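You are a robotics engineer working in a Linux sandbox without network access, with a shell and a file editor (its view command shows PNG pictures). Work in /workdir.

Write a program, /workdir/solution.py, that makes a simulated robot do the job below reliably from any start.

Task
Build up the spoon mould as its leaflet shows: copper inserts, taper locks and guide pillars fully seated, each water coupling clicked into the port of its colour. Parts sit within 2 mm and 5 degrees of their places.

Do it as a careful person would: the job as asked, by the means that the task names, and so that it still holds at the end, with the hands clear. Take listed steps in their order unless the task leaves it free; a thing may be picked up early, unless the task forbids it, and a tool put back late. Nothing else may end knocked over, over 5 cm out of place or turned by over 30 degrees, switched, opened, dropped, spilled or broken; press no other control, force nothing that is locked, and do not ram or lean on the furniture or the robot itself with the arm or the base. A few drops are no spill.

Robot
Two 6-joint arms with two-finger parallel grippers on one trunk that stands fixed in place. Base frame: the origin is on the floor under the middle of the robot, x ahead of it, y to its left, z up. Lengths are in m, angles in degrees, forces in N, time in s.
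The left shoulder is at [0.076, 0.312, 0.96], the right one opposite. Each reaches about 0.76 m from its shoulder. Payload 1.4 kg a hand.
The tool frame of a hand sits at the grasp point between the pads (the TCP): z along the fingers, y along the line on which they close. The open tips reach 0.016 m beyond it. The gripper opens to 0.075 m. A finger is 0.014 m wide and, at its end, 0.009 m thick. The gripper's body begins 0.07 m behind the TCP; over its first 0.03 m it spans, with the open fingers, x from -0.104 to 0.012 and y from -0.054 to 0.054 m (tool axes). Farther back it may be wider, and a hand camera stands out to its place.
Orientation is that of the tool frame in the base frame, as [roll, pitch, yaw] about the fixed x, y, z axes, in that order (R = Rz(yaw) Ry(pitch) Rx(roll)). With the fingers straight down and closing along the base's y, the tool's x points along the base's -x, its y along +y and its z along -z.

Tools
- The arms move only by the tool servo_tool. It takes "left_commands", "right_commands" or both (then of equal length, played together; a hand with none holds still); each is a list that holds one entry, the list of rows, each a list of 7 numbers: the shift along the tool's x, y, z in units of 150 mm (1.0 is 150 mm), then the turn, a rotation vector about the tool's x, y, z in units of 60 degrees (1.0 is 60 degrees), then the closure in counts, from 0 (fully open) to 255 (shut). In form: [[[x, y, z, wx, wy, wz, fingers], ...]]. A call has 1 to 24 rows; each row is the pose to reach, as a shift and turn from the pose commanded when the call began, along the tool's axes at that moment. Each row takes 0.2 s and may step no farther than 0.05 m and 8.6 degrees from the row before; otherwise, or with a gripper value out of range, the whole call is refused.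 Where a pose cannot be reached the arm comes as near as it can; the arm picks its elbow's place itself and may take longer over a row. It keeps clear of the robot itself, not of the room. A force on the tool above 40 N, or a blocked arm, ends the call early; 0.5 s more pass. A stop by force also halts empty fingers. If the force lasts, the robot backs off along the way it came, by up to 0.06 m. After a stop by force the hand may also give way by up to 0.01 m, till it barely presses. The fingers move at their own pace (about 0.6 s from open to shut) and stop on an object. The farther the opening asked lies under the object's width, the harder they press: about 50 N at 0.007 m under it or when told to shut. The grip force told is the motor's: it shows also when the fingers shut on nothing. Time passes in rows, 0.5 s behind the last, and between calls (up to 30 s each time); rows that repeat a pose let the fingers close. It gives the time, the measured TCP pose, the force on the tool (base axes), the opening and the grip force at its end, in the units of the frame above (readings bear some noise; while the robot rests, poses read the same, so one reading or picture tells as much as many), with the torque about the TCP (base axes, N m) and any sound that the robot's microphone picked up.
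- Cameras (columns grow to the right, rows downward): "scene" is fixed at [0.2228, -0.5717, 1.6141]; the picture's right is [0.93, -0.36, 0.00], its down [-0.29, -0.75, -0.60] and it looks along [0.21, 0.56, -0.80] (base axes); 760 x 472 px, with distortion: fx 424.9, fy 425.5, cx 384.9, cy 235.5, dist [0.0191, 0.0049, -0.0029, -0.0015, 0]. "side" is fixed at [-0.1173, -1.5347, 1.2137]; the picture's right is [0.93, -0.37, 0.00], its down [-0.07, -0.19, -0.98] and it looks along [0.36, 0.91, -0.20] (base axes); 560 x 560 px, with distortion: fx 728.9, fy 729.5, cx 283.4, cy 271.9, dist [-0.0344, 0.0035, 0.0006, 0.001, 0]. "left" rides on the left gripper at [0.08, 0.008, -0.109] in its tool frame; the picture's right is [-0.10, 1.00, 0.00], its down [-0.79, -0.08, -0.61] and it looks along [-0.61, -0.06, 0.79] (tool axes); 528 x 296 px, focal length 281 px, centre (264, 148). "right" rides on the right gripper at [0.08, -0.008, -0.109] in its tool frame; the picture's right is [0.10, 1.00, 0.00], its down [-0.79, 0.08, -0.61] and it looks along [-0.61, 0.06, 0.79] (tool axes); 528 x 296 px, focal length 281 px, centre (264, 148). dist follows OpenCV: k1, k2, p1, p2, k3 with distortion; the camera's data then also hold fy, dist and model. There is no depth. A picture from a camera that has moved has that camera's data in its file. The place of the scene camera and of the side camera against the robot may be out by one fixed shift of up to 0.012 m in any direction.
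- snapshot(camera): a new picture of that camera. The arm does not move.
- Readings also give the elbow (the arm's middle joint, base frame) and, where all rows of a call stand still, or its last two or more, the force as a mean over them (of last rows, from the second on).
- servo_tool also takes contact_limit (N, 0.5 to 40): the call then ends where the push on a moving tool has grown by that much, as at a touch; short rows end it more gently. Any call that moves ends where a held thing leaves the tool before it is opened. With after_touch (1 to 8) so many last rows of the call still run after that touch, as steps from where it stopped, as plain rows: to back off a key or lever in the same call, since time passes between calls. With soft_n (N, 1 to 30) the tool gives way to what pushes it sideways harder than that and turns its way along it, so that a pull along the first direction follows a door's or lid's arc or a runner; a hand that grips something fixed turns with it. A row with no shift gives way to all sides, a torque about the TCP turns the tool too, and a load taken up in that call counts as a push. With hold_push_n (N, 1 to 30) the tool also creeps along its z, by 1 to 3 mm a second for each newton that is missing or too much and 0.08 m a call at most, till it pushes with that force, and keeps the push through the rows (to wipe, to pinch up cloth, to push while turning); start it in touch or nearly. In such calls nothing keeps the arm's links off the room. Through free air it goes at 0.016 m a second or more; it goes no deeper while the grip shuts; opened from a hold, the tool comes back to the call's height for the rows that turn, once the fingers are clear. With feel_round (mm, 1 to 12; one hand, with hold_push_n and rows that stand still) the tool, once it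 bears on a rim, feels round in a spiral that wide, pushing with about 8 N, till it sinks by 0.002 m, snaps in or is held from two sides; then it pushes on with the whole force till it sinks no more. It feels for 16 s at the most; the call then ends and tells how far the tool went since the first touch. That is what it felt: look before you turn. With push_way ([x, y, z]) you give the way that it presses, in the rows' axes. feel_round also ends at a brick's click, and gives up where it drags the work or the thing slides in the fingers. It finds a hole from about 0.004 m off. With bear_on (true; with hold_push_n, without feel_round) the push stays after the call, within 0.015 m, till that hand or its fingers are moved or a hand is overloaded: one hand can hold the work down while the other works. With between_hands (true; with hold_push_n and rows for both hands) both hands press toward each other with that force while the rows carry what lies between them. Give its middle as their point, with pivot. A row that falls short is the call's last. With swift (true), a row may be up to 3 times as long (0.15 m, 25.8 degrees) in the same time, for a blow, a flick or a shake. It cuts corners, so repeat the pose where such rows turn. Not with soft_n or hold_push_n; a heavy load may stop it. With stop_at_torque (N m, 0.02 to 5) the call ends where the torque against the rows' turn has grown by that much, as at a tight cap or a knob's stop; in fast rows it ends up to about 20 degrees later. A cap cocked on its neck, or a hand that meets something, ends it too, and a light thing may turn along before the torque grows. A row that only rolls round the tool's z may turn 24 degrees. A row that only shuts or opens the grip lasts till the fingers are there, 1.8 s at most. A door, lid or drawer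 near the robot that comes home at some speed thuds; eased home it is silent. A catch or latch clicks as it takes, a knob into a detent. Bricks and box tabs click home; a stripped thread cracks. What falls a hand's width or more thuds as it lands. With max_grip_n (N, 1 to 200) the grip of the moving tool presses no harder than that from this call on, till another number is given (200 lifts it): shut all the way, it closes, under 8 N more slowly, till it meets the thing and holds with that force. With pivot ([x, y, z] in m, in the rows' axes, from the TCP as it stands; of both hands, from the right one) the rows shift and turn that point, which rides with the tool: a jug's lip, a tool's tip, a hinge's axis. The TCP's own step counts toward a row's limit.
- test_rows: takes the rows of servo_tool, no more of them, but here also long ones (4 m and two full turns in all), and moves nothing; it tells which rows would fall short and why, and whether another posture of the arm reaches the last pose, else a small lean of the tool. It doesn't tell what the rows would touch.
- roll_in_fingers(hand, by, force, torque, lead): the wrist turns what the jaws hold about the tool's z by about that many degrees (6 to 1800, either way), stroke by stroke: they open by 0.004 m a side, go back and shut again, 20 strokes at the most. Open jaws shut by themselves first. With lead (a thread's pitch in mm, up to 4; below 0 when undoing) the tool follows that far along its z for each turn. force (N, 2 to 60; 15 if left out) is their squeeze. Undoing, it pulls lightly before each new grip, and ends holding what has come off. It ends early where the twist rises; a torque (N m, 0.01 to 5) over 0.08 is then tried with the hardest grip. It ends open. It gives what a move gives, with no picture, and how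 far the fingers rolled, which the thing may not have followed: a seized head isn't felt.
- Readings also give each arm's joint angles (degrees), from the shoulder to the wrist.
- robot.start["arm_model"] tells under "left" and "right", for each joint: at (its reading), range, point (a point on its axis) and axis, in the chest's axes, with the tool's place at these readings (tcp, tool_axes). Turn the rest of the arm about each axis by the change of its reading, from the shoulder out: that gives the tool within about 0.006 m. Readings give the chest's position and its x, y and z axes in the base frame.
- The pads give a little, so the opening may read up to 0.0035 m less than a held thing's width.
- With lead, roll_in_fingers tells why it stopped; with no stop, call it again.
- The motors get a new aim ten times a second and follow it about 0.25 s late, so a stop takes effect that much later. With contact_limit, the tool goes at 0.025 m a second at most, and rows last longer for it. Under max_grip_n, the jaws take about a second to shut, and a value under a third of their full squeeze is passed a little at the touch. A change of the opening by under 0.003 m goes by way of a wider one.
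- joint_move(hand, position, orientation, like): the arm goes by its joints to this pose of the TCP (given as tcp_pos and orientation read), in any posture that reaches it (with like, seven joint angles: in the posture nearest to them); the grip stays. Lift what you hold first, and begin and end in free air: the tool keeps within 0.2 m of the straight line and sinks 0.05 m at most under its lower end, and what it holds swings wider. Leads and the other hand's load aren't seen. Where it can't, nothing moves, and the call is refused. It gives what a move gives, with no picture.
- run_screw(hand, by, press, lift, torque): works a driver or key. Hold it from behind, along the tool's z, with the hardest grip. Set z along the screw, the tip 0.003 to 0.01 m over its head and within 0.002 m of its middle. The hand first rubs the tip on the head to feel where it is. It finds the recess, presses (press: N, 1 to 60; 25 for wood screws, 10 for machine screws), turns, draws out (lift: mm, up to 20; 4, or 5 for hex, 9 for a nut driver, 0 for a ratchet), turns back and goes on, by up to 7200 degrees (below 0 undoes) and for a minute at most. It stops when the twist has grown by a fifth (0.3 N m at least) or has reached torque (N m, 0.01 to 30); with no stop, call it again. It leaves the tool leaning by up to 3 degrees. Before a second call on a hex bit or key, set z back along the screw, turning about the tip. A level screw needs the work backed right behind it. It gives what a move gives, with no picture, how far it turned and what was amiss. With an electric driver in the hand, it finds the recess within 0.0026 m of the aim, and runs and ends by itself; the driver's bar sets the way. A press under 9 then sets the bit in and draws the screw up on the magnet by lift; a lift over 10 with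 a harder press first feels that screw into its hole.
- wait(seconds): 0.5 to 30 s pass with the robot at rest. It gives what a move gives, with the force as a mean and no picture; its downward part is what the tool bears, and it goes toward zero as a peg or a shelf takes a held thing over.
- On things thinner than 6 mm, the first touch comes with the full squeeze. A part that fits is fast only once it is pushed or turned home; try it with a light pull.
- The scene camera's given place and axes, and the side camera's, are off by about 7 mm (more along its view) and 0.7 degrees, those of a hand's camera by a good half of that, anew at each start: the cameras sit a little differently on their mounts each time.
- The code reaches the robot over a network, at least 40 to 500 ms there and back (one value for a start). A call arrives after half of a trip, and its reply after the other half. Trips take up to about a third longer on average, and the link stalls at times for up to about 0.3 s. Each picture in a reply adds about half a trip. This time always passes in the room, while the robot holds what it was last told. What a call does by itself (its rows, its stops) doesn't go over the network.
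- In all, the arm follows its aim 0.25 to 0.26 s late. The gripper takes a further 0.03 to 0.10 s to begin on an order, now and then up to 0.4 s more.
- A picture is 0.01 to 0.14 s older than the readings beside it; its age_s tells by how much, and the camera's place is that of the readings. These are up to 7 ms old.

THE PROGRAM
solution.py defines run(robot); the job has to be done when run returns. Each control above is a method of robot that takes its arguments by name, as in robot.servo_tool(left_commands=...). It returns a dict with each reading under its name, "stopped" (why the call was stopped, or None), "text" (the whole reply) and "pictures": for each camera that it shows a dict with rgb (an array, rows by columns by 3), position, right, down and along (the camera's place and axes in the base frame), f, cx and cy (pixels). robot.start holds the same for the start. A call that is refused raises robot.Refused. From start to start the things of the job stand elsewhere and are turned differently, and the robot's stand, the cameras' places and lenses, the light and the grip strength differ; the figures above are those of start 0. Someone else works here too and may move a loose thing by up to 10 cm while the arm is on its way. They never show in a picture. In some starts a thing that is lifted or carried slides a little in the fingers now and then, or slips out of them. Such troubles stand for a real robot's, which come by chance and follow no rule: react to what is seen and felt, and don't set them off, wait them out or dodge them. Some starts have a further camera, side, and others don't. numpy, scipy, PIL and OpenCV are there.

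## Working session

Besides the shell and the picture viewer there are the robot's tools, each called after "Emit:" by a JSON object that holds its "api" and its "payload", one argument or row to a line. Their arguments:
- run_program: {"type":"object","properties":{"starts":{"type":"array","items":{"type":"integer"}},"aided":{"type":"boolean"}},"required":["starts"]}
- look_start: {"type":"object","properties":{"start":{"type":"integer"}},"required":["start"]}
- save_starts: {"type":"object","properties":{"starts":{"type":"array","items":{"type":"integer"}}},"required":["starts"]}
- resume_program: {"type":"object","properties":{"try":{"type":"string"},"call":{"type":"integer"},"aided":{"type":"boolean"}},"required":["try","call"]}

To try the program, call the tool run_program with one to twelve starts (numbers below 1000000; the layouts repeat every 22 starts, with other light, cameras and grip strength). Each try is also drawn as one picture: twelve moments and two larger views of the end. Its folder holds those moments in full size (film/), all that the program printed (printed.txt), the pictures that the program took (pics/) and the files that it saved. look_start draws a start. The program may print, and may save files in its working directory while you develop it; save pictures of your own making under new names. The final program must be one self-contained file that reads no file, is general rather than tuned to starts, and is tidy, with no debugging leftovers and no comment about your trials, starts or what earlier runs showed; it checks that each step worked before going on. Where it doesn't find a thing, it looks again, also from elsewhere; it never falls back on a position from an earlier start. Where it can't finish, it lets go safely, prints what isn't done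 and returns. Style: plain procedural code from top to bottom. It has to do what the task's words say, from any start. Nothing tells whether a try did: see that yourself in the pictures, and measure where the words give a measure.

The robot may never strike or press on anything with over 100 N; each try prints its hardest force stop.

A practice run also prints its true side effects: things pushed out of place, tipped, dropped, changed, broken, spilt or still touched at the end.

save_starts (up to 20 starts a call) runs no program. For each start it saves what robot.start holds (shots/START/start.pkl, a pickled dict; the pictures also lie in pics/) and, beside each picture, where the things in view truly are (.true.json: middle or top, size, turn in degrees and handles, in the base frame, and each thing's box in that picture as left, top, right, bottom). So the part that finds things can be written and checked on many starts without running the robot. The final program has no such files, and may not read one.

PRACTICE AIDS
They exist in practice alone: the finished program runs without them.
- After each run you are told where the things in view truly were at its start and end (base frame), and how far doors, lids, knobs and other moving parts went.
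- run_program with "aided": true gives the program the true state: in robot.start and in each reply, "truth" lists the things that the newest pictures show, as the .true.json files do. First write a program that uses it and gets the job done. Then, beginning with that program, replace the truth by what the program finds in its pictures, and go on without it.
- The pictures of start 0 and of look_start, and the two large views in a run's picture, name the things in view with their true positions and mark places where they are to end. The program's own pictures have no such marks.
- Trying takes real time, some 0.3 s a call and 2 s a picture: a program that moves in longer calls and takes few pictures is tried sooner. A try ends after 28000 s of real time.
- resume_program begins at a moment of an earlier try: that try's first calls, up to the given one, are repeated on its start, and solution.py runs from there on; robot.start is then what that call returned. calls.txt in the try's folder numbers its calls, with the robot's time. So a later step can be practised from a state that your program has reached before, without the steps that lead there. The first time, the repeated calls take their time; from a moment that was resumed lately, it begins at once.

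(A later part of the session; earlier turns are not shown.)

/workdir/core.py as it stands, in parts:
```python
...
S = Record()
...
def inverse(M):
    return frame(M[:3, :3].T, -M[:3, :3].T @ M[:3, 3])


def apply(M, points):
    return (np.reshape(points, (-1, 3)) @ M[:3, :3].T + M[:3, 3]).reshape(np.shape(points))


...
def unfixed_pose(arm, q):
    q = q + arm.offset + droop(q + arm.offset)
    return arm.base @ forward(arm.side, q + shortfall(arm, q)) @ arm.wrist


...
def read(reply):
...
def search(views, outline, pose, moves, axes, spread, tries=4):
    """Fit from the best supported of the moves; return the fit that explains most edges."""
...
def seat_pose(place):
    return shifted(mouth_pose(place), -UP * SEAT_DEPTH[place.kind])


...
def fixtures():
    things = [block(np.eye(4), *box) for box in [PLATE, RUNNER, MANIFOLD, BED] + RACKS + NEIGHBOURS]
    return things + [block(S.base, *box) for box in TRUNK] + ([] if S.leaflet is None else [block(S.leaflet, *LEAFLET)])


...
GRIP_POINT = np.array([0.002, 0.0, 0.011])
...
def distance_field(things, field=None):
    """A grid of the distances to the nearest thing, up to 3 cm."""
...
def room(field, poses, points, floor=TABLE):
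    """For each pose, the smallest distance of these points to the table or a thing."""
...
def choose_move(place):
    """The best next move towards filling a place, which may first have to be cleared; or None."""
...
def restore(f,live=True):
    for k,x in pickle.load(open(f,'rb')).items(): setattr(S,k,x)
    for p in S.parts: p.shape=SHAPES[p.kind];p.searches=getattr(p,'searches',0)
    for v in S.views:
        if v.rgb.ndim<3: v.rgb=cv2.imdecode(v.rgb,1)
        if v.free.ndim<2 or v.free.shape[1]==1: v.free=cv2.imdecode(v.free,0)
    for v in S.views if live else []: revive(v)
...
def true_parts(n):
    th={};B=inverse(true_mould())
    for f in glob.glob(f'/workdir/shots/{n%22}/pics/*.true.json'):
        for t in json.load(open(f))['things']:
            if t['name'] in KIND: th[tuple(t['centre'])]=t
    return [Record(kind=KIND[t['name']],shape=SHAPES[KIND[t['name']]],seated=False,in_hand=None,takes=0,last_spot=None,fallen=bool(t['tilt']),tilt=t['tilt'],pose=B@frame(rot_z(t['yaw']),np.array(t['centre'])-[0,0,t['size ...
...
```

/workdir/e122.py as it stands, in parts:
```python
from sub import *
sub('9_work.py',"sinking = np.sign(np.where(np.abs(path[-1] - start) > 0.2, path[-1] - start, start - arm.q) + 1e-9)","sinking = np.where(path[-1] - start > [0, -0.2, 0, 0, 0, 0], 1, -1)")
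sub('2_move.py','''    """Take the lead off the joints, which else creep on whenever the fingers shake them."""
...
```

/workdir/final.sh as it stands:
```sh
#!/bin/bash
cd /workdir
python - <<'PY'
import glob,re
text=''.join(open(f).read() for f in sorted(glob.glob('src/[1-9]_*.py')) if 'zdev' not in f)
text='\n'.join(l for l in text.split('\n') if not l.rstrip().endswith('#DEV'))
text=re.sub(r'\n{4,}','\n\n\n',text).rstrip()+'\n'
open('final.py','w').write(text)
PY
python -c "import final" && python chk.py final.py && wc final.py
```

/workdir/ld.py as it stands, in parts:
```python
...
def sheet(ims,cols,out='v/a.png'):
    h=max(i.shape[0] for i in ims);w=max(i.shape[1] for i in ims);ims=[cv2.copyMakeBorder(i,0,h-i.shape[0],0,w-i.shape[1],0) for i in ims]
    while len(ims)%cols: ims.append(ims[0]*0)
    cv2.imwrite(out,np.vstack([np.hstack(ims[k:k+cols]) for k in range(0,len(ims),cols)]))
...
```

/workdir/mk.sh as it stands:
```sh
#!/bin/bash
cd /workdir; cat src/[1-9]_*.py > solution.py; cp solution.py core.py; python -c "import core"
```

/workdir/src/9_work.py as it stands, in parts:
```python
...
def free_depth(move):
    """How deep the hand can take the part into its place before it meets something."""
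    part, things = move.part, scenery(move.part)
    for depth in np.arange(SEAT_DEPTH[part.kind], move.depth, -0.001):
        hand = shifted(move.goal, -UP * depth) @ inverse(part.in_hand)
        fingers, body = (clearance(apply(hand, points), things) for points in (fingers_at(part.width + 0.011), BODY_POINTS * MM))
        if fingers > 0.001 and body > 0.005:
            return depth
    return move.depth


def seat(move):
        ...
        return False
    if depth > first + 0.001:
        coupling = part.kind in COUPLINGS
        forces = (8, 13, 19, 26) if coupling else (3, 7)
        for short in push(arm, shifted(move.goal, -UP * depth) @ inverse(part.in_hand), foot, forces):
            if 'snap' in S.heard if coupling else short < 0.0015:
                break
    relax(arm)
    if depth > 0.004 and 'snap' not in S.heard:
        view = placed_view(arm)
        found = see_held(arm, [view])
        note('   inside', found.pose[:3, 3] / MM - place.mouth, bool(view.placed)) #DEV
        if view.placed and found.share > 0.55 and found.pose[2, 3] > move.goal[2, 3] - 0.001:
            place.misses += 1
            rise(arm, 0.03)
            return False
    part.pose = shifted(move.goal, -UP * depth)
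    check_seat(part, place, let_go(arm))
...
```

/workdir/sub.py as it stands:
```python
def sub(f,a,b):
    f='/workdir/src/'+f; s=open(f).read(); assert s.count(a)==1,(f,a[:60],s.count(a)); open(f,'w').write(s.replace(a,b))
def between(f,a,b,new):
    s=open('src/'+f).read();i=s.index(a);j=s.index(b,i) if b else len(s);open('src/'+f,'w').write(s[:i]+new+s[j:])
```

View /workdir/runs/055_start270/film.png

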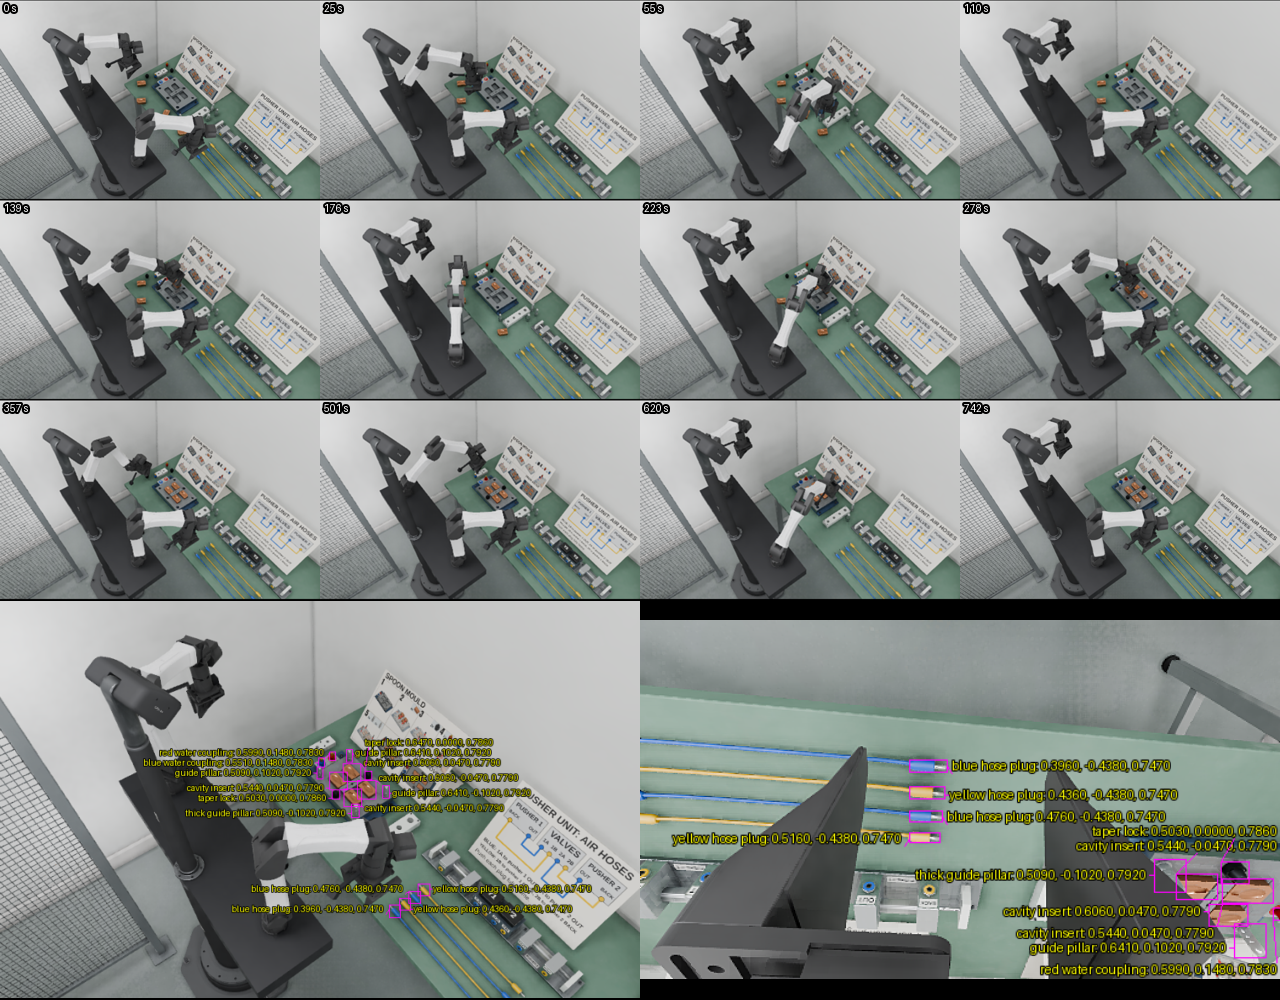

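```bash
cd /workdir; grep -B8 -A4 "wait" runs/055_start270/calls.txt | tr '\n' ';'; echo; ls runs/055_start270/pics | head -400 | grep png | tr '\n' ' ' | cut -c1-1500; cat t110.py
```

```text
76 145.4 s servo_tool;77 147.3 s servo_tool;78 148.6 s servo_tool;79 150.6 s servo_tool;80 151.6 s servo_tool;81 151.8 s snapshot;82 153.1 s servo_tool;83 154.4 s servo_tool;84 156.0 s wait;85 156.8 s joint_move;86 157.7 s servo_tool;87 158.9 s servo_tool;88 160.5 s servo_tool;
000_left.png 000_right.png 000_scene.png 000_side.png 006_left.png 010_left.png 014_left.png 017_left.png 021_left.png 024_left.png 028_left.png 032_left.png 035_left.png 040_right.png 044_right.png 048_right.png 051_right.png 055_right.png 060_right.png 064_right.png 068_right.png 075_left.png 086_left.png 100_left.png 110_left.png 114_left.png 120_right.png 126_left.png 129_left.png 135_right.png 147_right.png 158_right.png 162_right.png 167_left.png 177_left.png 187_left.png 191_left.png 194_left.png 199_right.png 211_right.png 222_right.png 226_right.png 230_left.png 240_left.png 253_left.png 257_left.png 260_left.png 277_left.png 285_left.png 289_left.png 293_left.png 302_left.png 305_right.png 319_left.png 322_left.png 332_left.png 345_left.png 348_left.png 351_left.png 361_left.png 371_left.png 375_left.png 380_right.png 389_right.png 397_right.png 402_right.png 405_right.png 414_right.png 424_right.png 428_right.png 431_right.png 443_right.png 452_right.png 456_right.png 459_right.png 462_right.png 465_right.png 469_right.png 472_right.png 
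from ld import *
def show(run,t0,t1):
    S=load(run);L=[l for l in S.log if l[0]=='drive']
    for l in L:
        if t0<l[5]<t1:
            a=S.arms[l[1]=='right']
            print(round(l[5],1),l[1][0],'aim',np.round(l[2],1),'aim-q',np.round(l[2]-l[3],2),'F',l[4],'tcp',np.round(apply(unfixed_pose(a,l[3]),GRIP_POINT)*1000,1))
    print()
show('052:267',252,265)
show('052:304',585,625)
show('052:301',1534,1548)
```

```bash
cd /workdir; cat > t125.py <<'EOF'
from ld import *
core.restore('runs/052_start267/S.pkl',False)
for l in [l for l in S.log if l[0]=='drive']:
    if 250<l[5]<265:
        a=S.arms[l[1]=='right']
        print(round(l[5],1),l[1][0],'aim',np.round(l[2],1),'aim-q',np.round(l[2]-l[3],2),'F',l[4],'tcp',np.round(apply(unfixed_pose(a,l[3]),GRIP_POINT)*1000,1))
ims=[cv2.imread(f'runs/055_start270/pics/{n}_left.png')[::-1,::-1] for n in ('100','110','114')]+[S.views[24].rgb]
ims[3]=cv2.imdecode(ims[3],1) if ims[3].ndim<3 else ims[3]
ims[3]=ims[3][::-1,::-1,::-1]
sheet([cv2.resize(np.ascontiguousarray(i),None,fx=1.4,fy=1.4) for i in ims],2)
EOF
python t125.py; grep "MOVE insert" runs/052_start267/log.txt | head -3 | cut -c1-120; grep -h "Trying again: .*force" runs/0[345]*/log.txt | cut -c1-80 | sort | uniq -c
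```

```text
250.4 r aim [ 27.9  55.1  58.   25.  105.9  21.1] aim-q [-0.04 -1.78 -1.28 -1.39 -0.16  0.05] F [1.0, 1.0, -4.7] tcp [ 33.  -44.9  48.4]
252.3 r aim [ 27.9  59.9  58.1  23.7 106.9  21. ] aim-q [-0.06  0.56 -1.13 -2.62  0.72  0.01] F [-2.8, -1.6, -1.4] tcp [ 28.2 -48.   23.3]
253.3 r aim [ 27.9  57.5  60.3  20.9 108.1  22.1] aim-q [ 0.01 -1.81  0.54 -4.72  1.78  0.93] F [4.4, 2.9, -3.1] tcp [ 28.9 -48.7  22.6]
255.4 r aim [ 27.9  58.3  60.8  22.2 107.7  22.1] aim-q [ 0.01 -0.87 -0.2  -2.11  1.27  0.49] F [3.5, 1.4, -1.3] tcp [ 28.1 -49.2  18.5]
256.5 r aim [ 28.   59.3  60.9  24.4 106.3  21.6] aim-q [-0.02 -0.05  0.16 -0.23 -0.09  0.01] F [-0.2, -0.5, -0.6] tcp [ 27.3 -48.1  17.9]
258.0 r aim [ 28.   59.3  60.9  24.5 106.3  21.6] aim-q [-0.04 -0.03  0.06 -0.07 -0.11 -0.02] F [-1.2, -1.0, -0.9] tcp [ 27.1 -48.   17.9]
259.3 r aim [ 28.   59.3  60.9  24.5 106.3  21.6] aim-q [ 0.17  0.29 -0.08 -0.47 -0.92  0.24] F [2.3, 1.6, 1.2] tcp [ 27.7 -53.2  19.9]
261.8 r aim [ 27.8  59.   61.   24.9 107.2  21.4] aim-q [ 0.08 -0.06  0.09 -0.04 -0.01 -0.02] F [1.3, 1.1, 0.7] tcp [ 28.1 -53.9  19.7]
262.6 r aim [ 27.8  59.   61.   24.9 107.2  21.4] aim-q [ 0.09 -0.04  0.03  0.03  0.05  0.08] F [-0.8, 0.4, 0.5] tcp [ 28.1 -53.9  19.6]
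263.9 r aim [ 27.8  54.3  55.6  32.9 107.2  21.3] aim-q [ 0.09 -1.64 -0.94  1.49 -0.01  0.03] F [-2.0, -1.6, -3.3] tcp [ 31.4 -52.2  65.8]
MOVE insert [-166.3   15.7] -> [31. 47.] left 1.8 (0, (-90, 40.0, 24.3, 0), [0, 0], 0.0, 1.8) [t=100 real=203 cpu=43 m=4
MOVE insert [35.4 45.1] -> [31. 47.] left 2.8 (0, 'held', [0, 0], 0.0, 1.8) [t=167 real=252 cpu=45 m=487 v=19]
MOVE insert [-161.9  169.4] -> [ 31. -47.] right 2.0 (0, (90, 40.0, 24.3, 0), [0, 0], 0.2, 1.8) [t=196 real=284 cpu=48 m
      2 Trying again: the left arm was stopped: stopped in row 4 (left hand): the force 
      1 Trying again: the right arm was stopped: stopped in row 1 (right hand): the forc
```

View /workdir/v/a.png

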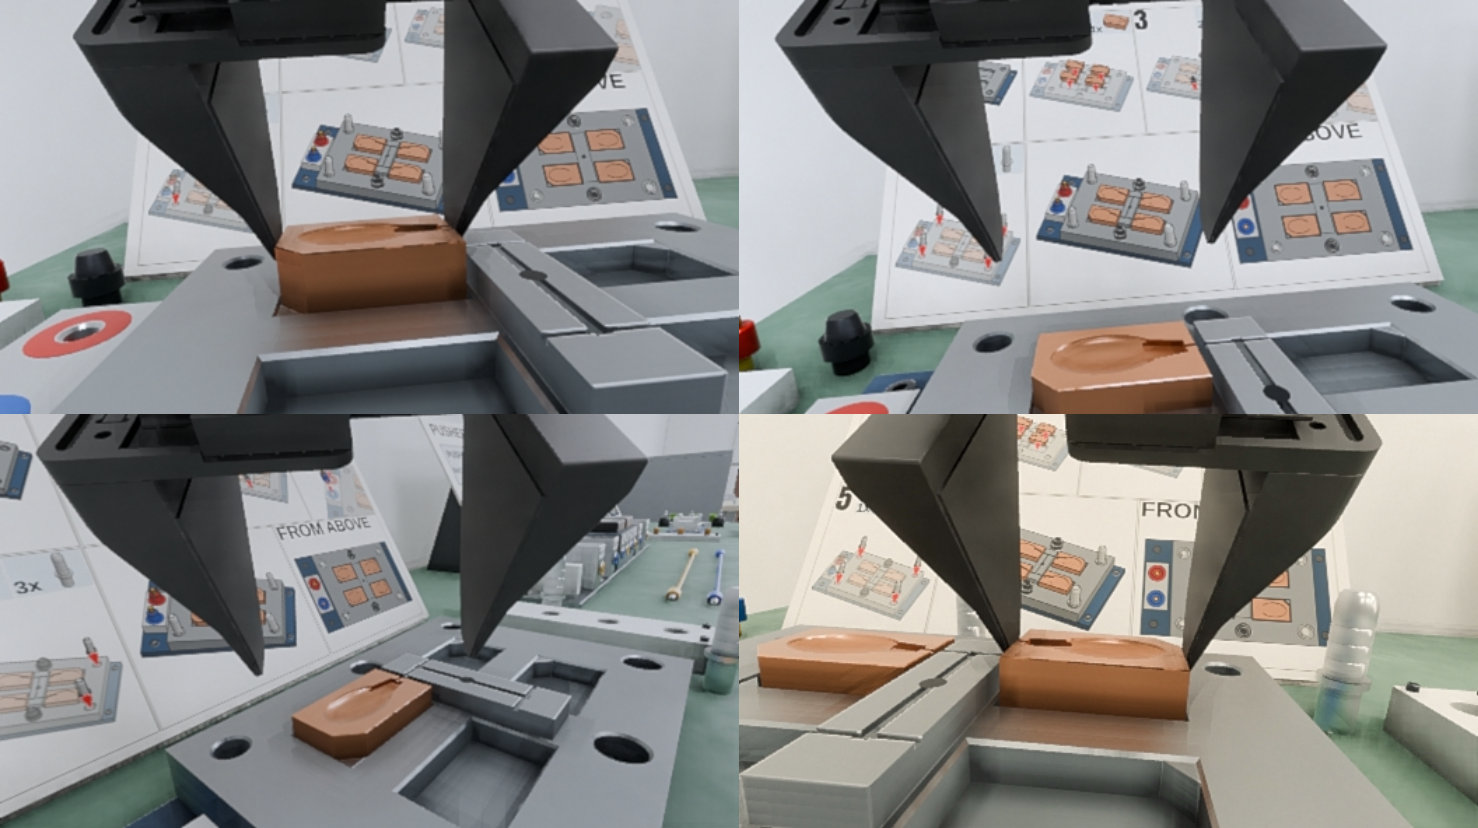

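```bash
cd /workdir; cat > t126.py <<'EOF'
import glob,re,collections
st=collections.defaultdict(lambda:collections.Counter())
for f in sorted(glob.glob('runs/0[345]*/log.txt')):
    if int(f[5:8])<37: continue
    for blk in open(f).read().split('MOVE ')[1:]:
        if not blk.startswith('insert'): continue
        m=re.search(r'depth (-?\d+)',blk)
        if not m: continue
        d=int(m.group(1));rest=blk[m.end():]
        ip=re.findall(r'in place ([\d.]+) (\d+) rise (-?[\d.]+)',rest)
        out='stop' if 'Trying' in rest else 'miss' if not ip else 'press' if re.search(r'push (5|9|14)\.0 ',rest) else 'ok'
        st[d][out]+=1
for d in sorted(st): print(d,dict(st[d]))
EOF
python t126.py
```

```text
1 {'miss': 2}
2 {'miss': 3, 'ok': 2}
3 {'ok': 5}
4 {'ok': 13, 'miss': 1}
5 {'ok': 12, 'miss': 3}
6 {'ok': 19, 'miss': 2, 'stop': 1}
7 {'ok': 8}
8 {'miss': 2, 'ok': 3}
9 {'ok': 3, 'miss': 2}
10 {'ok': 2, 'miss': 1}
13 {'ok': 154, 'miss': 4}
```

```bash
cd /workdir; cat > /tmp/e.py <<'EOF'
from sub import *
sub('9_work.py','''    """How deep the hand can take the part into its place before it meets something."""
''','''    """How deep the hand can take the part into its place before it meets something. An insert's weight calls for more room."""
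''')
sub('9_work.py','''        if fingers > 0.001 and body > 0.005:
''','''        if fingers > (0.003 if part.kind == 'insert' and depth > 0.0045 else 0.001) and body > 0.005:
''')
sub('9_work.py',"    if depth > 0.004 and 'snap' not in S.heard:\n","    if depth > 0.0035 and 'snap' not in S.heard:\n")
EOF
PYTHONPATH=. python /tmp/e.py; ./mk.sh; ./final.sh; cat > t127.py <<'EOF'
from ld import *
import collections
out=collections.Counter()
for d in sorted(glob.glob('runs/052_*')):
    core.restore(d+'/S0.pkl',False);S.field=distance_field(fixtures());S.failures=[];S.parts=true_parts(int(d[-3:]))
    for p in S.parts: p.doubts=0;p.searches=0;p.confirmed=False;p.width=0
    row=[]
    for place in S.places[:4]:
        m=choose_move(place);p=m.part
        if m.place is None: continue
        p.in_hand=inverse(m.hold);p.width=m.width
        row.append((round(m.width*1000),round(m.depth*1000),round(free_depth(m)*1000)))
        p.in_hand=None;p.pose=seat_pose(place);p.seated=True;place.part=p
    print(d[5:],row)
EOF
python t127.py
```

```text
unused set()
  2423  16360 120976 final.py
052_start264 [(62, 2, 4), (62, 2, 4), (38, 2, 13), (38, 2, 13)]
052_start265 [(38, 2, 12), (38, 2, 13), (38, 2, 13), (38, 2, 13)]
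052_start266 [(38, 2, 13), (38, 2, 13), (38, 2, 13), (38, 2, 13)]
052_start267 [(62, 2, 4), (62, 2, 4), (38, 2, 13), (38, 2, 13)]
052_start268 [(62, 2, 4), (62, 2, 4), (38, 2, 13), (38, 2, 13)]
052_start274 [(62, 2, 4), (62, 2, 4), (38, 2, 13)]
052_start301 [(38, 2, 13), (38, 2, 13), (38, 2, 13), (62, 2, 4)]
052_start304 [(62, 2, 4), (62, 2, 4), (38, 2, 13), (38, 2, 13)]
```

```bash
cd /workdir; ls exp.py survey_only 2>&1; cp -r src bak/src_run056; cp final.py solution.py; cp final.py bak/final_056.py; python -c "import solution"; md5sum solution.py
```

```text
ls: cannot access 'exp.py': No such file or directory
ls: cannot access 'survey_only': No such file or directory
e447ac15d9726ddbd4545db3e4442543  solution.py
```

Emit:
{"api": "run_program", "payload": {
  "starts": [278,280,281,283,284,285,323,326]
}}

```text
start 278: the program ran to its end; ended at 1118 s after 542 calls; force stops 0; side effects: none; picture: runs/056_start278/film.png
truly, at the start (base frame, m): cavity insert middle [0.568, 0.278, 0.752], turned -146.0 degrees; cavity insert middle [0.487, 0.055, 0.752], turned -10.0 degrees; cavity insert middle [0.488, 0.155, 0.752], turned -143.0 degrees; cavity insert middle [0.513, -0.16, 0.752], turned -39.0 degrees; guide pillar middle [0.428, -0.109, 0.778], turned 82.0 degrees; guide pillar middle [0.615, -0.273, 0.778], turned 161.0 degrees; guide pillar middle [0.509, -0.295, 0.778], turned 13.0 degrees; thick guide pillar middle [0.805, -0.292, 0.778], turned 132.0 degrees; taper lock middle [0.438, -0.006, 0.757], turned 22.0 degrees; taper lock middle [0.692, 0.193, 0.757], turned -118.0 degrees; blue water coupling middle [0.477, 0.273, 0.763], turned 40.0 degrees; red water coupling middle [0.476, -0.067, 0.763], turned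 1.0 degrees; blue hose plug middle [0.446, -0.438, 0.747], turned 180.0 degrees; yellow hose plug middle [0.486, -0.438, 0.747], turned 180.0 degrees; blue hose plug middle [0.526, -0.438, 0.747], turned 180.0 degrees; yellow hose plug middle [0.566, -0.438, 0.747], turned 180.0 degrees
truly, at the end (base frame, m): cavity insert middle [0.594, 0.047, 0.779], turned 90.0 degrees; cavity insert middle [0.594, -0.047, 0.779], turned -90.0 degrees; cavity insert middle [0.656, 0.047, 0.779], turned 90.0 degrees; cavity insert middle [0.656, -0.047, 0.779], turned -90.0 degrees; guide pillar middle [0.691, 0.102, 0.792], turned 42.0 degrees; guide pillar middle [0.559, 0.102, 0.792], turned 160.0 degrees; guide pillar middle [0.691, -0.102, 0.792], turned -46.0 degrees; thick guide pillar middle [0.559, -0.102, 0.792], turned 102.0 degrees; taper lock middle [0.553, 0.0, 0.786], turned 32.0 degrees; taper lock middle [0.697, 0.0, 0.786], turned -84.0 degrees; blue water coupling middle [0.601, 0.148, 0.783], turned 9.0 degrees; red water coupling middle [0.649, 0.148, 0.783], turned 16.0 degrees; blue hose plug middle [0.446, -0.438, 0.747], turned 180.0 degrees; yellow hose plug middle [0.486, -0.438, 0.747], turned 180.0 degrees; blue hose plug middle [0.526, -0.438, 0.747], turned 180.0 degrees; yellow hose plug middle [0.566, -0.438, 0.747], turned 180.0 degrees
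Trying again: the left arm was stopped: stopped in row 13 (left hand): the held thing left the tool; the commanded pose is now the measured one
Trying again: the left arm was stopped: stopped in row 8 (left hand): the held thing left the tool; the commanded pose is now the measured one
The mould is built up.

start 280: the program ran to its end; ended at 858 s after 462 calls; force stops 0; side effects: none; picture: runs/056_start280/film.png
truly, at the start (base frame, m): cavity insert middle [0.383, 0.242, 0.752], turned -90.0 degrees; cavity insert middle [0.332, 0.368, 0.752], turned 77.0 degrees; cavity insert middle [0.369, -0.115, 0.752], turned 81.0 degrees; cavity insert middle [0.375, -0.21, 0.752], turned 87.0 degrees; guide pillar middle [0.485, -0.23, 0.778], turned 169.0 degrees; guide pillar middle [0.663, -0.236, 0.778], turned 148.0 degrees; guide pillar middle [0.567, -0.189, 0.778], turned -91.0 degrees; thick guide pillar middle [0.575, -0.057, 0.778], turned 38.0 degrees; taper lock middle [0.431, 0.341, 0.757], turned -6.0 degrees; taper lock middle [0.347, 0.02, 0.757], turned 165.0 degrees; blue water coupling middle [0.506, 0.279, 0.763], turned 134.0 degrees; red water coupling middle [0.629, 0.186, 0.763], turned -84.0 degrees; blue hose plug middle [0.346, -0.338, 0.747], turned 180.0 degrees; yellow hose plug middle [0.386, -0.338, 0.747], turned 180.0 degrees; blue hose plug middle [0.426, -0.338, 0.747], turned 180.0 degrees; yellow hose plug middle [0.466, -0.338, 0.747], turned 180.0 degrees
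truly, at the end (base frame, m): cavity insert middle [0.556, 0.053, 0.779], turned -90.0 degrees; cavity insert middle [0.556, 0.147, 0.779], turned 90.0 degrees; cavity insert middle [0.494, 0.147, 0.779], turned 90.0 degrees; cavity insert middle [0.494, 0.053, 0.779], turned -90.0 degrees; guide pillar middle [0.591, 0.202, 0.792], turned 139.0 degrees; guide pillar middle [0.459, 0.202, 0.792], turned 171.0 degrees; guide pillar middle [0.591, -0.002, 0.792], turned -16.0 degrees; thick guide pillar middle [0.459, -0.002, 0.792], turned 38.0 degrees; taper lock middle [0.453, 0.1, 0.786], turned -51.0 degrees; taper lock middle [0.597, 0.1, 0.786], turned -105.0 degrees; blue water coupling middle [0.501, 0.248, 0.783], turned 133.0 degrees; red water coupling middle [0.549, 0.248, 0.783], turned -174.0 degrees; blue hose plug middle [0.346, -0.338, 0.747], turned 180.0 degrees; yellow hose plug middle [0.386, -0.338, 0.747], turned 180.0 degrees; blue hose plug middle [0.426, -0.338, 0.747], turned 180.0 degrees; yellow hose plug middle [0.466, -0.338, 0.747], turned 180.0 degrees
The mould is built up.

start 281: the program ran to its end; ended at 1715 s after 587 calls; force stops 0; side effects: none; picture: runs/056_start281/film.png
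truly, at the start (base frame, m): cavity insert middle [0.355, 0.051, 0.752], turned -75.0 degrees; cavity insert middle [0.381, 0.183, 0.752], turned 47.0 degrees; cavity insert middle [0.407, -0.315, 0.752], turned -31.0 degrees; cavity insert middle [0.37, -0.136, 0.752], turned 58.0 degrees; guide pillar middle [0.519, -0.31, 0.778], turned 17.0 degrees; guide pillar middle [0.698, -0.256, 0.778], turned 119.0 degrees; guide pillar middle [0.638, -0.078, 0.778], turned -7.0 degrees; thick guide pillar middle [0.53, -0.18, 0.778], turned 38.0 degrees; taper lock middle [0.368, -0.021, 0.757], turned -125.0 degrees; taper lock middle [0.366, 0.257, 0.757], turned -128.0 degrees; blue water coupling middle [0.563, 0.179, 0.763], turned 141.0 degrees; red water coupling middle [0.644, 0.213, 0.763], turned 87.0 degrees; blue hose plug middle [0.346, -0.438, 0.747], turned 180.0 degrees; yellow hose plug middle [0.386, -0.438, 0.747], turned 180.0 degrees; blue hose plug middle [0.426, -0.438, 0.747], turned 180.0 degrees; yellow hose plug middle [0.466, -0.438, 0.747], turned 180.0 degrees
truly, at the end (base frame, m): cavity insert middle [0.556, -0.047, 0.779], turned -90.0 degrees; cavity insert middle [0.494, -0.047, 0.779], turned -90.0 degrees; cavity insert middle [0.494, 0.047, 0.779], turned 90.0 degrees; cavity insert middle [0.556, 0.047, 0.779], turned 90.0 degrees; guide pillar middle [0.487, -0.451, 0.75], turned 9.0 degrees; guide pillar middle [0.591, 0.102, 0.792], turned 137.0 degrees; guide pillar middle [0.591, -0.102, 0.792], turned -54.0 degrees; thick guide pillar middle [0.53, -0.18, 0.778], turned 38.0 degrees; taper lock middle [0.597, 0.0, 0.786], turned 175.0 degrees; taper lock middle [0.453, 0.0, 0.786], turned -38.0 degrees; blue water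 coupling middle [0.501, 0.148, 0.783], turned 141.0 degrees; red water coupling middle [0.549, 0.148, 0.783], turned -3.0 degrees; blue hose plug middle [0.346, -0.438, 0.747], turned 180.0 degrees; yellow hose plug middle [0.386, -0.438, 0.747], turned 180.0 degrees; blue hose plug middle [0.426, -0.438, 0.747], turned 180.0 degrees; yellow hose plug middle [0.448, -0.448, 0.747], turned 16.0 degrees
Trying again: the left arm was stopped: stopped in row 9 (left hand): the held thing left the tool; the commanded pose is now the measured one
Trying again: the right arm was stopped: stopped in row 8 (right hand): the held thing left the tool; the commanded pose is now the measured one
Not done: pillar, thick

start 283: the program ran to its end; ended at 873 s after 421 calls; force stops 0; side effects: none; picture: runs/056_start283/film.png
truly, at the start (base frame, m): cavity insert middle [0.362, 0.141, 0.752], turned -88.0 degrees; cavity insert middle [0.418, 0.288, 0.752], turned 0.0 degrees; cavity insert middle [0.387, -0.265, 0.752], turned 121.0 degrees; cavity insert middle [0.337, -0.101, 0.752], turned 89.0 degrees; guide pillar middle [0.604, -0.242, 0.778], turned 95.0 degrees; guide pillar middle [0.398, -0.141, 0.778], turned -83.0 degrees; guide pillar middle [0.637, 0.024, 0.778], turned 47.0 degrees; thick guide pillar middle [0.629, 0.156, 0.778], turned 98.0 degrees; taper lock middle [0.319, 0.043, 0.757], turned -97.0 degrees; taper lock middle [0.491, 0.263, 0.757], turned 114.0 degrees; blue water coupling middle [0.606, 0.335, 0.763], turned 71.0 degrees; red water coupling middle [0.385, 0.207, 0.763], turned -140.0 degrees; blue hose plug middle [0.346, -0.388, 0.747], turned 180.0 degrees; yellow hose plug middle [0.386, -0.388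, 0.747], turned 180.0 degrees; blue hose plug middle [0.426, -0.388, 0.747], turned 180.0 degrees; yellow hose plug middle [0.466, -0.388, 0.747], turned 180.0 degrees
truly, at the end (base frame, m): cavity insert middle [0.556, 0.097, 0.779], turned 90.0 degrees; cavity insert middle [0.556, 0.003, 0.779], turned -90.0 degrees; cavity insert middle [0.494, 0.003, 0.779], turned -90.0 degrees; cavity insert middle [0.494, 0.097, 0.779], turned 90.0 degrees; guide pillar middle [0.591, -0.052, 0.792], turned 93.0 degrees; guide pillar middle [0.591, 0.152, 0.792], turned -23.0 degrees; guide pillar middle [0.459, 0.152, 0.792], turned -44.0 degrees; thick guide pillar middle [0.459, -0.052, 0.792], turned 9.0 degrees; taper lock middle [0.453, 0.05, 0.786], turned 38.0 degrees; taper lock middle [0.597, 0.05, 0.786], turned 84.0 degrees; blue water coupling middle [0.501, 0.198, 0.783], turned -64.0 degrees; red water coupling middle [0.549, 0.198, 0.783], turned 55.0 degrees; blue hose plug middle [0.346, -0.388, 0.747], turned 180.0 degrees; yellow hose plug middle [0.386, -0.388, 0.747], turned 180.0 degrees; blue hose plug middle [0.426, -0.388, 0.747], turned 180.0 degrees; yellow hose plug middle [0.466, -0.388, 0.747], turned 180.0 degrees
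The mould is built up.

start 284: the program ran to its end; ended at 1229 s after 623 calls; force stops 0; side effects: none; picture: runs/056_start284/film.png
truly, at the start (base frame, m): cavity insert middle [0.377, 0.267, 0.752], turned -104.0 degrees; cavity insert middle [0.37, 0.046, 0.752], turned 114.0 degrees; cavity insert middle [0.325, -0.179, 0.752], turned 67.0 degrees; cavity insert middle [0.367, -0.053, 0.752], turned -23.0 degrees; guide pillar middle [0.465, -0.093, 0.778], turned -103.0 degrees; guide pillar middle [0.715, -0.066, 0.778], turned 50.0 degrees; guide pillar middle [0.631, -0.074, 0.778], turned 84.0 degrees; thick guide pillar middle [0.444, -0.235, 0.778], turned -154.0 degrees; taper lock middle [0.357, 0.362, 0.757], turned -142.0 degrees; taper lock middle [0.47, 0.369, 0.757], turned 25.0 degrees; blue water coupling middle [0.315, 0.218, 0.763], turned -107.0 degrees; red water coupling middle [0.476, 0.286, 0.763], turned -49.0 degrees; blue hose plug middle [0.346, -0.338, 0.747], turned 180.0 degrees; yellow hose plug middle [0.386, -0.338, 0.747], turned 180.0 degrees; blue hose plug middle [0.426, -0.338, 0.747], turned 180.0 degrees; yellow hose plug middle [0.466, -0.338, 0.747], turned 180.0 degrees
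truly, at the end (base frame, m): cavity insert middle [0.556, 0.147, 0.779], turned 90.0 degrees; cavity insert middle [0.494, 0.053, 0.779], turned -90.0 degrees; cavity insert middle [0.494, 0.147, 0.779], turned 91.0 degrees; cavity insert middle [0.556, 0.053, 0.779], turned -90.0 degrees; guide pillar middle [0.591, 0.202, 0.792], turned -73.0 degrees; guide pillar middle [0.591, -0.002, 0.792], turned 82.0 degrees; guide pillar middle [0.459, 0.202, 0.792], turned -3.0 degrees; thick guide pillar middle [0.459, -0.002, 0.792], turned -124.0 degrees; taper lock middle [0.597, 0.1, 0.786], turned 156.0 degrees; taper lock middle [0.453, 0.1, 0.786], turned 39.0 degrees; blue water coupling middle [0.501, 0.248, 0.783], turned -77.0 degrees; red water coupling middle [0.549, 0.248, 0.783], turned -49.0 degrees; blue hose plug middle [0.346, -0.338, 0.747], turned 180.0 degrees; yellow hose plug middle [0.386, -0.338, 0.747], turned 180.0 degrees; blue hose plug middle [0.426, -0.338, 0.747], turned 180.0 degrees; yellow hose plug middle [0.466, -0.338, 0.747], turned 180.0 degrees
Trying again: the left arm was stopped: stopped in row 8 (left hand): the held thing left the tool; the commanded pose is now the measured one
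Trying again: the left arm was stopped: stopped in row 9 (left hand): the held thing left the tool; the commanded pose is now the measured one
Trying again: the left arm was stopped: stopped in row 11 (left hand): the held thing left the tool; the commanded pose is now the measured one
Trying again: the left arm was stopped: stopped in row 9 (left hand): the held thing left the tool; the commanded pose is now the measured one
Trying again: the left arm was stopped: stopped in row 12 (left hand): the held thing left the tool; the commanded pose is now the measured one
Trying again: the right arm was stopped: stopped in row 11 (right hand): the held thing left the tool; the commanded pose is now the measured one
The mould is built up.

start 285: the program ran to its end; ended at 700 s after 419 calls; force stops 0; side effects: none; picture: runs/056_start285/film.png
truly, at the start (base frame, m): cavity insert middle [0.423, 0.156, 0.752], turned -136.0 degrees; cavity insert middle [0.377, 0.041, 0.752], turned -146.0 degrees; cavity insert middle [0.418, -0.046, 0.752], turned -70.0 degrees; cavity insert middle [0.441, -0.196, 0.752], turned 53.0 degrees; guide pillar middle [0.687, -0.164, 0.778], turned 163.0 degrees; guide pillar middle [0.691, -0.227, 0.778], turned 27.0 degrees; guide pillar middle [0.552, -0.262, 0.778], turned -149.0 degrees; thick guide pillar middle [0.439, -0.308, 0.778], turned 96.0 degrees; taper lock middle [0.446, 0.041, 0.757], turned 165.0 degrees; taper lock middle [0.405, 0.231, 0.757], turned -156.0 degrees; blue water coupling middle [0.595, 0.271, 0.763], turned -138.0 degrees; red water coupling middle [0.518, 0.201, 0.763], turned -71.0 degrees; blue hose plug middle [0.396, -0.438, 0.747], turned 180.0 degrees; yellow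 hose plug middle [0.436, -0.438, 0.747], turned 180.0 degrees; blue hose plug middle [0.476, -0.438, 0.747], turned 180.0 degrees; yellow hose plug middle [0.516, -0.438, 0.747], turned 180.0 degrees
truly, at the end (base frame, m): cavity insert middle [0.544, 0.047, 0.779], turned 90.0 degrees; cavity insert middle [0.544, -0.047, 0.779], turned -90.0 degrees; cavity insert middle [0.606, -0.047, 0.779], turned -90.0 degrees; cavity insert middle [0.606, 0.047, 0.779], turned 90.0 degrees; guide pillar middle [0.509, 0.102, 0.792], turned 161.0 degrees; guide pillar middle [0.641, 0.102, 0.792], turned 113.0 degrees; guide pillar middle [0.641, -0.102, 0.792], turned -74.0 degrees; thick guide pillar middle [0.509, -0.102, 0.792], turned 141.0 degrees; taper lock middle [0.647, 0.0, 0.786], turned 169.0 degrees; taper lock middle [0.503, 0.0, 0.786], turned 129.0 degrees; blue water coupling middle [0.551, 0.148, 0.784], turned -153.0 degrees; red water coupling middle [0.599, 0.148, 0.783], turned -148.0 degrees; blue hose plug middle [0.396, -0.438, 0.747], turned 180.0 degrees; yellow hose plug middle [0.436, -0.438, 0.747], turned 180.0 degrees; blue hose plug middle [0.476, -0.438, 0.747], turned 180.0 degrees; yellow hose plug middle [0.516, -0.438, 0.747], turned 180.0 degrees
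The mould is built up.

start 323: the program ran to its end; ended at 1610 s after 626 calls; force stops 0; side effects: none; picture: runs/056_start323/film.png
truly, at the start (base frame, m): cavity insert middle [0.379, 0.028, 0.752], turned -152.0 degrees; cavity insert middle [0.489, 0.118, 0.752], turned -23.0 degrees; cavity insert middle [0.282, -0.105, 0.752], turned -31.0 degrees; cavity insert middle [0.322, -0.032, 0.752], turned 134.0 degrees; guide pillar middle [0.491, -0.282, 0.778], turned 53.0 degrees; guide pillar middle [0.424, -0.352, 0.778], turned 77.0 degrees; guide pillar middle [0.452, -0.002, 0.778], turned -70.0 degrees; thick guide pillar middle [0.403, -0.484, 0.778], turned -2.0 degrees; taper lock middle [0.57, 0.031, 0.757], turned 78.0 degrees; taper lock middle [0.74, -0.073, 0.757], turned -119.0 degrees; blue water coupling middle [0.647, -0.078, 0.763], turned 101.0 degrees; red water coupling middle [0.535, 0.073, 0.763], turned 57.0 degrees; yellow hose plug middle [0.091, -0.427, 0.747], turned 135.0 degrees; mould leaflet middle [0.622, -0.336, 0.873], turned -135.0 degrees
truly, at the end (base frame, m): cavity insert middle [0.431, -0.214, 0.779], turned -135.0 degrees; cavity insert middle [0.387, -0.171, 0.779], turned -135.0 degrees; cavity insert middle [0.453, -0.103, 0.779], turned 45.0 degrees; cavity insert middle [0.497, -0.148, 0.779], turned 45.0 degrees; guide pillar middle [0.561, -0.134, 0.792], turned 113.0 degrees; guide pillar middle [0.468, -0.041, 0.792], turned 107.0 degrees; guide pillar middle [0.416, -0.278, 0.792], turned -6.0 degrees; thick guide pillar middle [0.452, -0.526, 0.752], turned 59.0 degrees; taper lock middle [0.493, -0.21, 0.786], turned 107.0 degrees; taper lock middle [0.391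, -0.108, 0.786], turned 169.0 degrees; blue water coupling middle [0.529, -0.037, 0.783], turned 36.0 degrees; red water coupling middle [0.564, -0.071, 0.783], turned 59.0 degrees; yellow hose plug middle [0.091, -0.427, 0.747], turned 135.0 degrees; mould leaflet middle [0.622, -0.336, 0.873], turned -135.0 degrees
s stopped: stopped in row 12 (right hand): the arm was blocked (forearm on something outside); the commanded pose is now the measured one
Trying again: the right arm was stopped: stopped in row 13 (right hand): the arm was blocked (forearm on something outside); the commanded pose is now the measured one
Trying again: the right arm was stopped: stopped in row 12 (right hand): the arm was blocked (forearm on something outside); the commanded pose is now the measured one
Trying again: the right arm was stopped: stopped in row 9 (right hand): the arm was blocked (forearm on something outside); the commanded pose is now the measured one
Trying again: the right arm was stopped: stopped in row 8 (right hand): the arm was blocked (forearm on something outside); the commanded pose is now the measured one
Trying again: the right arm was stopped: stopped in row 9 (right hand): the arm was blocked (forearm on something outside); the commanded pose is now the measured one
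Trying again: the right arm was stopped: stopped in row 9 (right hand): the arm was blocked (forearm on something outside); the commanded pose is now the measured one
Trying again: the right arm was stopped: stopped in row 13 (right hand): the arm was blocked (forearm on something outside); the commanded pose is now the measured one
Trying again: the right arm was stopped: stopped in row 12 (right hand): the arm was blocked (forearm on something outside); the commanded pose is now the measured one
Trying again: the right arm was stopped: stopped in row 12 (right hand): the arm was blocked (forearm on something outside); the commanded pose is now the measured one
Trying again: the right arm was stopped: stopped in row 9 (right hand): the arm was blocked (forearm on something outside); the commanded pose is now the measured one
Trying again: the right arm was stopped: stopped in row 12 (right hand): the arm was blocked (forearm on something outside); the commanded pose is now the measured one
Trying again: the right arm was stopped: stopped in row 13 (right hand): the arm was blocked (forearm on something outside); the commanded pose is now the measured one
Trying again: the right arm was stopped: stopped in row 13 (right hand): the arm was blocked (forearm on something outside); the commanded pose is now the measured one
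Trying again: the right arm was stopped: stopped in row 9 (right hand): the arm was blocked (forearm on something outside); the commanded pose is now the measured one
Not done: thick

start 326: the program ran to its end; ended at 823 s after 443 calls; force stops 0; side effects: none; picture: runs/056_start326/film.png
truly, at the start (base frame, m): cavity insert middle [0.484, 0.281, 0.752], turned -8.0 degrees; cavity insert middle [0.42, -0.006, 0.752], turned -53.0 degrees; cavity insert middle [0.409, -0.155, 0.752], turned -154.0 degrees; cavity insert middle [0.42, -0.085, 0.752], turned 6.0 degrees; guide pillar middle [0.526, -0.296, 0.778], turned -5.0 degrees; guide pillar middle [0.622, -0.138, 0.778], turned 171.0 degrees; guide pillar middle [0.691, 0.007, 0.778], turned -87.0 degrees; thick guide pillar middle [0.489, -0.216, 0.778], turned -76.0 degrees; taper lock middle [0.79, 0.302, 0.757], turned -151.0 degrees; taper lock middle [0.497, 0.344, 0.757], turned 39.0 degrees; blue water coupling middle [0.408, 0.285, 0.763], turned -110.0 degrees; red water coupling middle [0.476, 0.181, 0.763], turned 33.0 degrees; blue hose plug middle [0.396, -0.388, 0.747], turned 180.0 degrees; yellow hose plug middle [0.436, -0.388, 0.747], turned 180.0 degrees; blue hose plug middle [0.476, -0.388, 0.747], turned 180.0 degrees; yellow hose plug middle [0.516, -0.388, 0.747], turned 180.0 degrees
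truly, at the end (base frame, m): cavity insert middle [0.544, 0.097, 0.779], turned 90.0 degrees; cavity insert middle [0.544, 0.003, 0.779], turned -90.0 degrees; cavity insert middle [0.606, 0.003, 0.779], turned -90.0 degrees; cavity insert middle [0.606, 0.097, 0.779], turned 90.0 degrees; guide pillar middle [0.641, -0.052, 0.792], turned -21.0 degrees; guide pillar middle [0.509, 0.152, 0.792], turned 170.0 degrees; guide pillar middle [0.641, 0.152, 0.792], turned -42.0 degrees; thick guide pillar middle [0.509, -0.052, 0.792], turned -45.0 degrees; taper lock middle [0.503, 0.05, 0.786], turned -162.0 degrees; taper lock middle [0.647, 0.05, 0.786], turned -6.0 degrees; blue water coupling middle [0.551, 0.198, 0.784], turned 85.0 degrees; red water coupling middle [0.599, 0.198, 0.784], turned 18.0 degrees; blue hose plug middle [0.396, -0.388, 0.747], turned 180.0 degrees; yellow hose plug middle [0.436, -0.388, 0.747], turned 180.0 degrees; blue hose plug middle [0.476, -0.388, 0.747], turned 180.0 degrees; yellow hose plug middle [0.516, -0.388, 0.747], turned 180.0 degrees
The mould is built up.
```

```bash
cd /workdir; cut -c1-130 runs/056_start323/printed.txt | uniq -c | head -40; grep -n "wait" runs/056_start323/calls.txt | head -40 | tr '\n' ';'; echo; tail -3 runs/056_start323/calls.txt; grep -n "wait" runs/056_start281/calls.txt | tr '\n' ';'
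```

```text
      1 Trying again: the right arm was stopped: stopped in row 8 (right hand): the held thing left the tool; the commanded pose is now th
      1 Trying again: the right arm was stopped: stopped in row 20 (right hand): the arm was blocked (forearm on something outside); the c
      1 Trying again: the right arm was stopped: stopped in row 8 (right hand): the arm was blocked (forearm on something outside); the co
      2 Trying again: the right arm was stopped: stopped in row 12 (right hand): the arm was blocked (forearm on something outside); the c
      1 Trying again: the right arm was stopped: stopped in row 9 (right hand): the arm was blocked (forearm on something outside); the co
      1 Trying again: the right arm was stopped: stopped in row 8 (right hand): the arm was blocked (forearm on something outside); the co
      1 Trying again: the right arm was stopped: stopped in row 13 (right hand): the arm was blocked (forearm on something outside); the c
      1 Trying again: the right arm was stopped: stopped in row 8 (right hand): the arm was blocked (forearm on something outside); the co
      1 Trying again: the right arm was stopped: stopped in row 13 (right hand): the arm was blocked (forearm on something outside); the c
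      2 Trying again: the right arm was stopped: stopped in row 8 (right hand): the arm was blocked (forearm on something outside); the co
      2 Trying again: the right arm was stopped: stopped in row 12 (right hand): the arm was blocked (forearm on something outside); the c
      1 Trying again: the right arm was stopped: stopped in row 14 (right hand): the arm was blocked (forearm on something outside); the c
      1 Trying again: the right arm was stopped: stopped in row 12 (right hand): the arm was blocked (forearm on something outside); the c
      1 Trying again: the right arm was stopped: stopped in row 9 (right hand): the arm was blocked (forearm on something outside); the co
      1 Trying again: the right arm was stopped: stopped in row 12 (right hand): the arm was blocked (forearm on something outside); the c
      1 Trying again: the right arm was stopped: stopped in row 13 (right hand): the arm was blocked (forearm on something outside); the c
      1 Trying again: the right arm was stopped: stopped in row 12 (right hand): the arm was blocked (forearm on something outside); the c
      1 Trying again: the right arm was stopped: stopped in row 9 (right hand): the arm was blocked (forearm on something outside); the co
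      1 Trying again: the right arm was stopped: stopped in row 8 (right hand): the arm was blocked (forearm on something outside); the co
      2 Trying again: the right arm was stopped: stopped in row 9 (right hand): the arm was blocked (forearm on something outside); the co
      1 Trying again: the right arm was stopped: stopped in row 13 (right hand): the arm was blocked (forearm on something outside); the c
      2 Trying again: the right arm was stopped: stopped in row 12 (right hand): the arm was blocked (forearm on something outside); the c
      1 Trying again: the right arm was stopped: stopped in row 9 (right hand): the arm was blocked (forearm on something outside); the co
      1 Trying again: the right arm was stopped: stopped in row 12 (right hand): the arm was blocked (forearm on something outside); the c
      2 Trying again: the right arm was stopped: stopped in row 13 (right hand): the arm was blocked (forearm on something outside); the c
      1 Trying again: the right arm was stopped: stopped in row 9 (right hand): the arm was blocked (forearm on something outside); the co
      1 Not done: thick
524:524 1087.7 s wait;534:534 1126.5 s wait;537:537 1142.4 s wait;540:540 1157.9 s wait;543:543 1174.5 s wait;546:546 1190.3 s wait;549:549 1206.0 s wait;552:552 1223.6 s wait;555:555 1236.7 s wait;558:558 1252.5 s wait;561:561 1268.7 s wait;564:564 1284.2 s wait;567:567 1301.7 s wait;570:570 1319.5 s wait;573:573 1336.8 s wait;576:576 1352.1 s wait;579:579 1368.5 s wait;582:582 1385.5 s wait;585:585 1402.4 s wait;588:588 1419.5 s wait;591:591 1435.8 s wait;594:594 1451.7 s wait;597:597 1465.9 s wait;600:600 1481.5 s wait;603:603 1497.7 s wait;606:606 1514.0 s wait;609:609 1529.6 s wait;612:612 1544.6 s wait;615:615 1558.7 s wait;618:618 1571.3 s wait;621:621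 1588.4 s wait;624:624 1605.4 s wait;
624 1605.4 s wait
625 1606.3 s joint_move
626 1610.2 s servo_tool
65:65 134.1 s wait;339:339 631.6 s wait;
```

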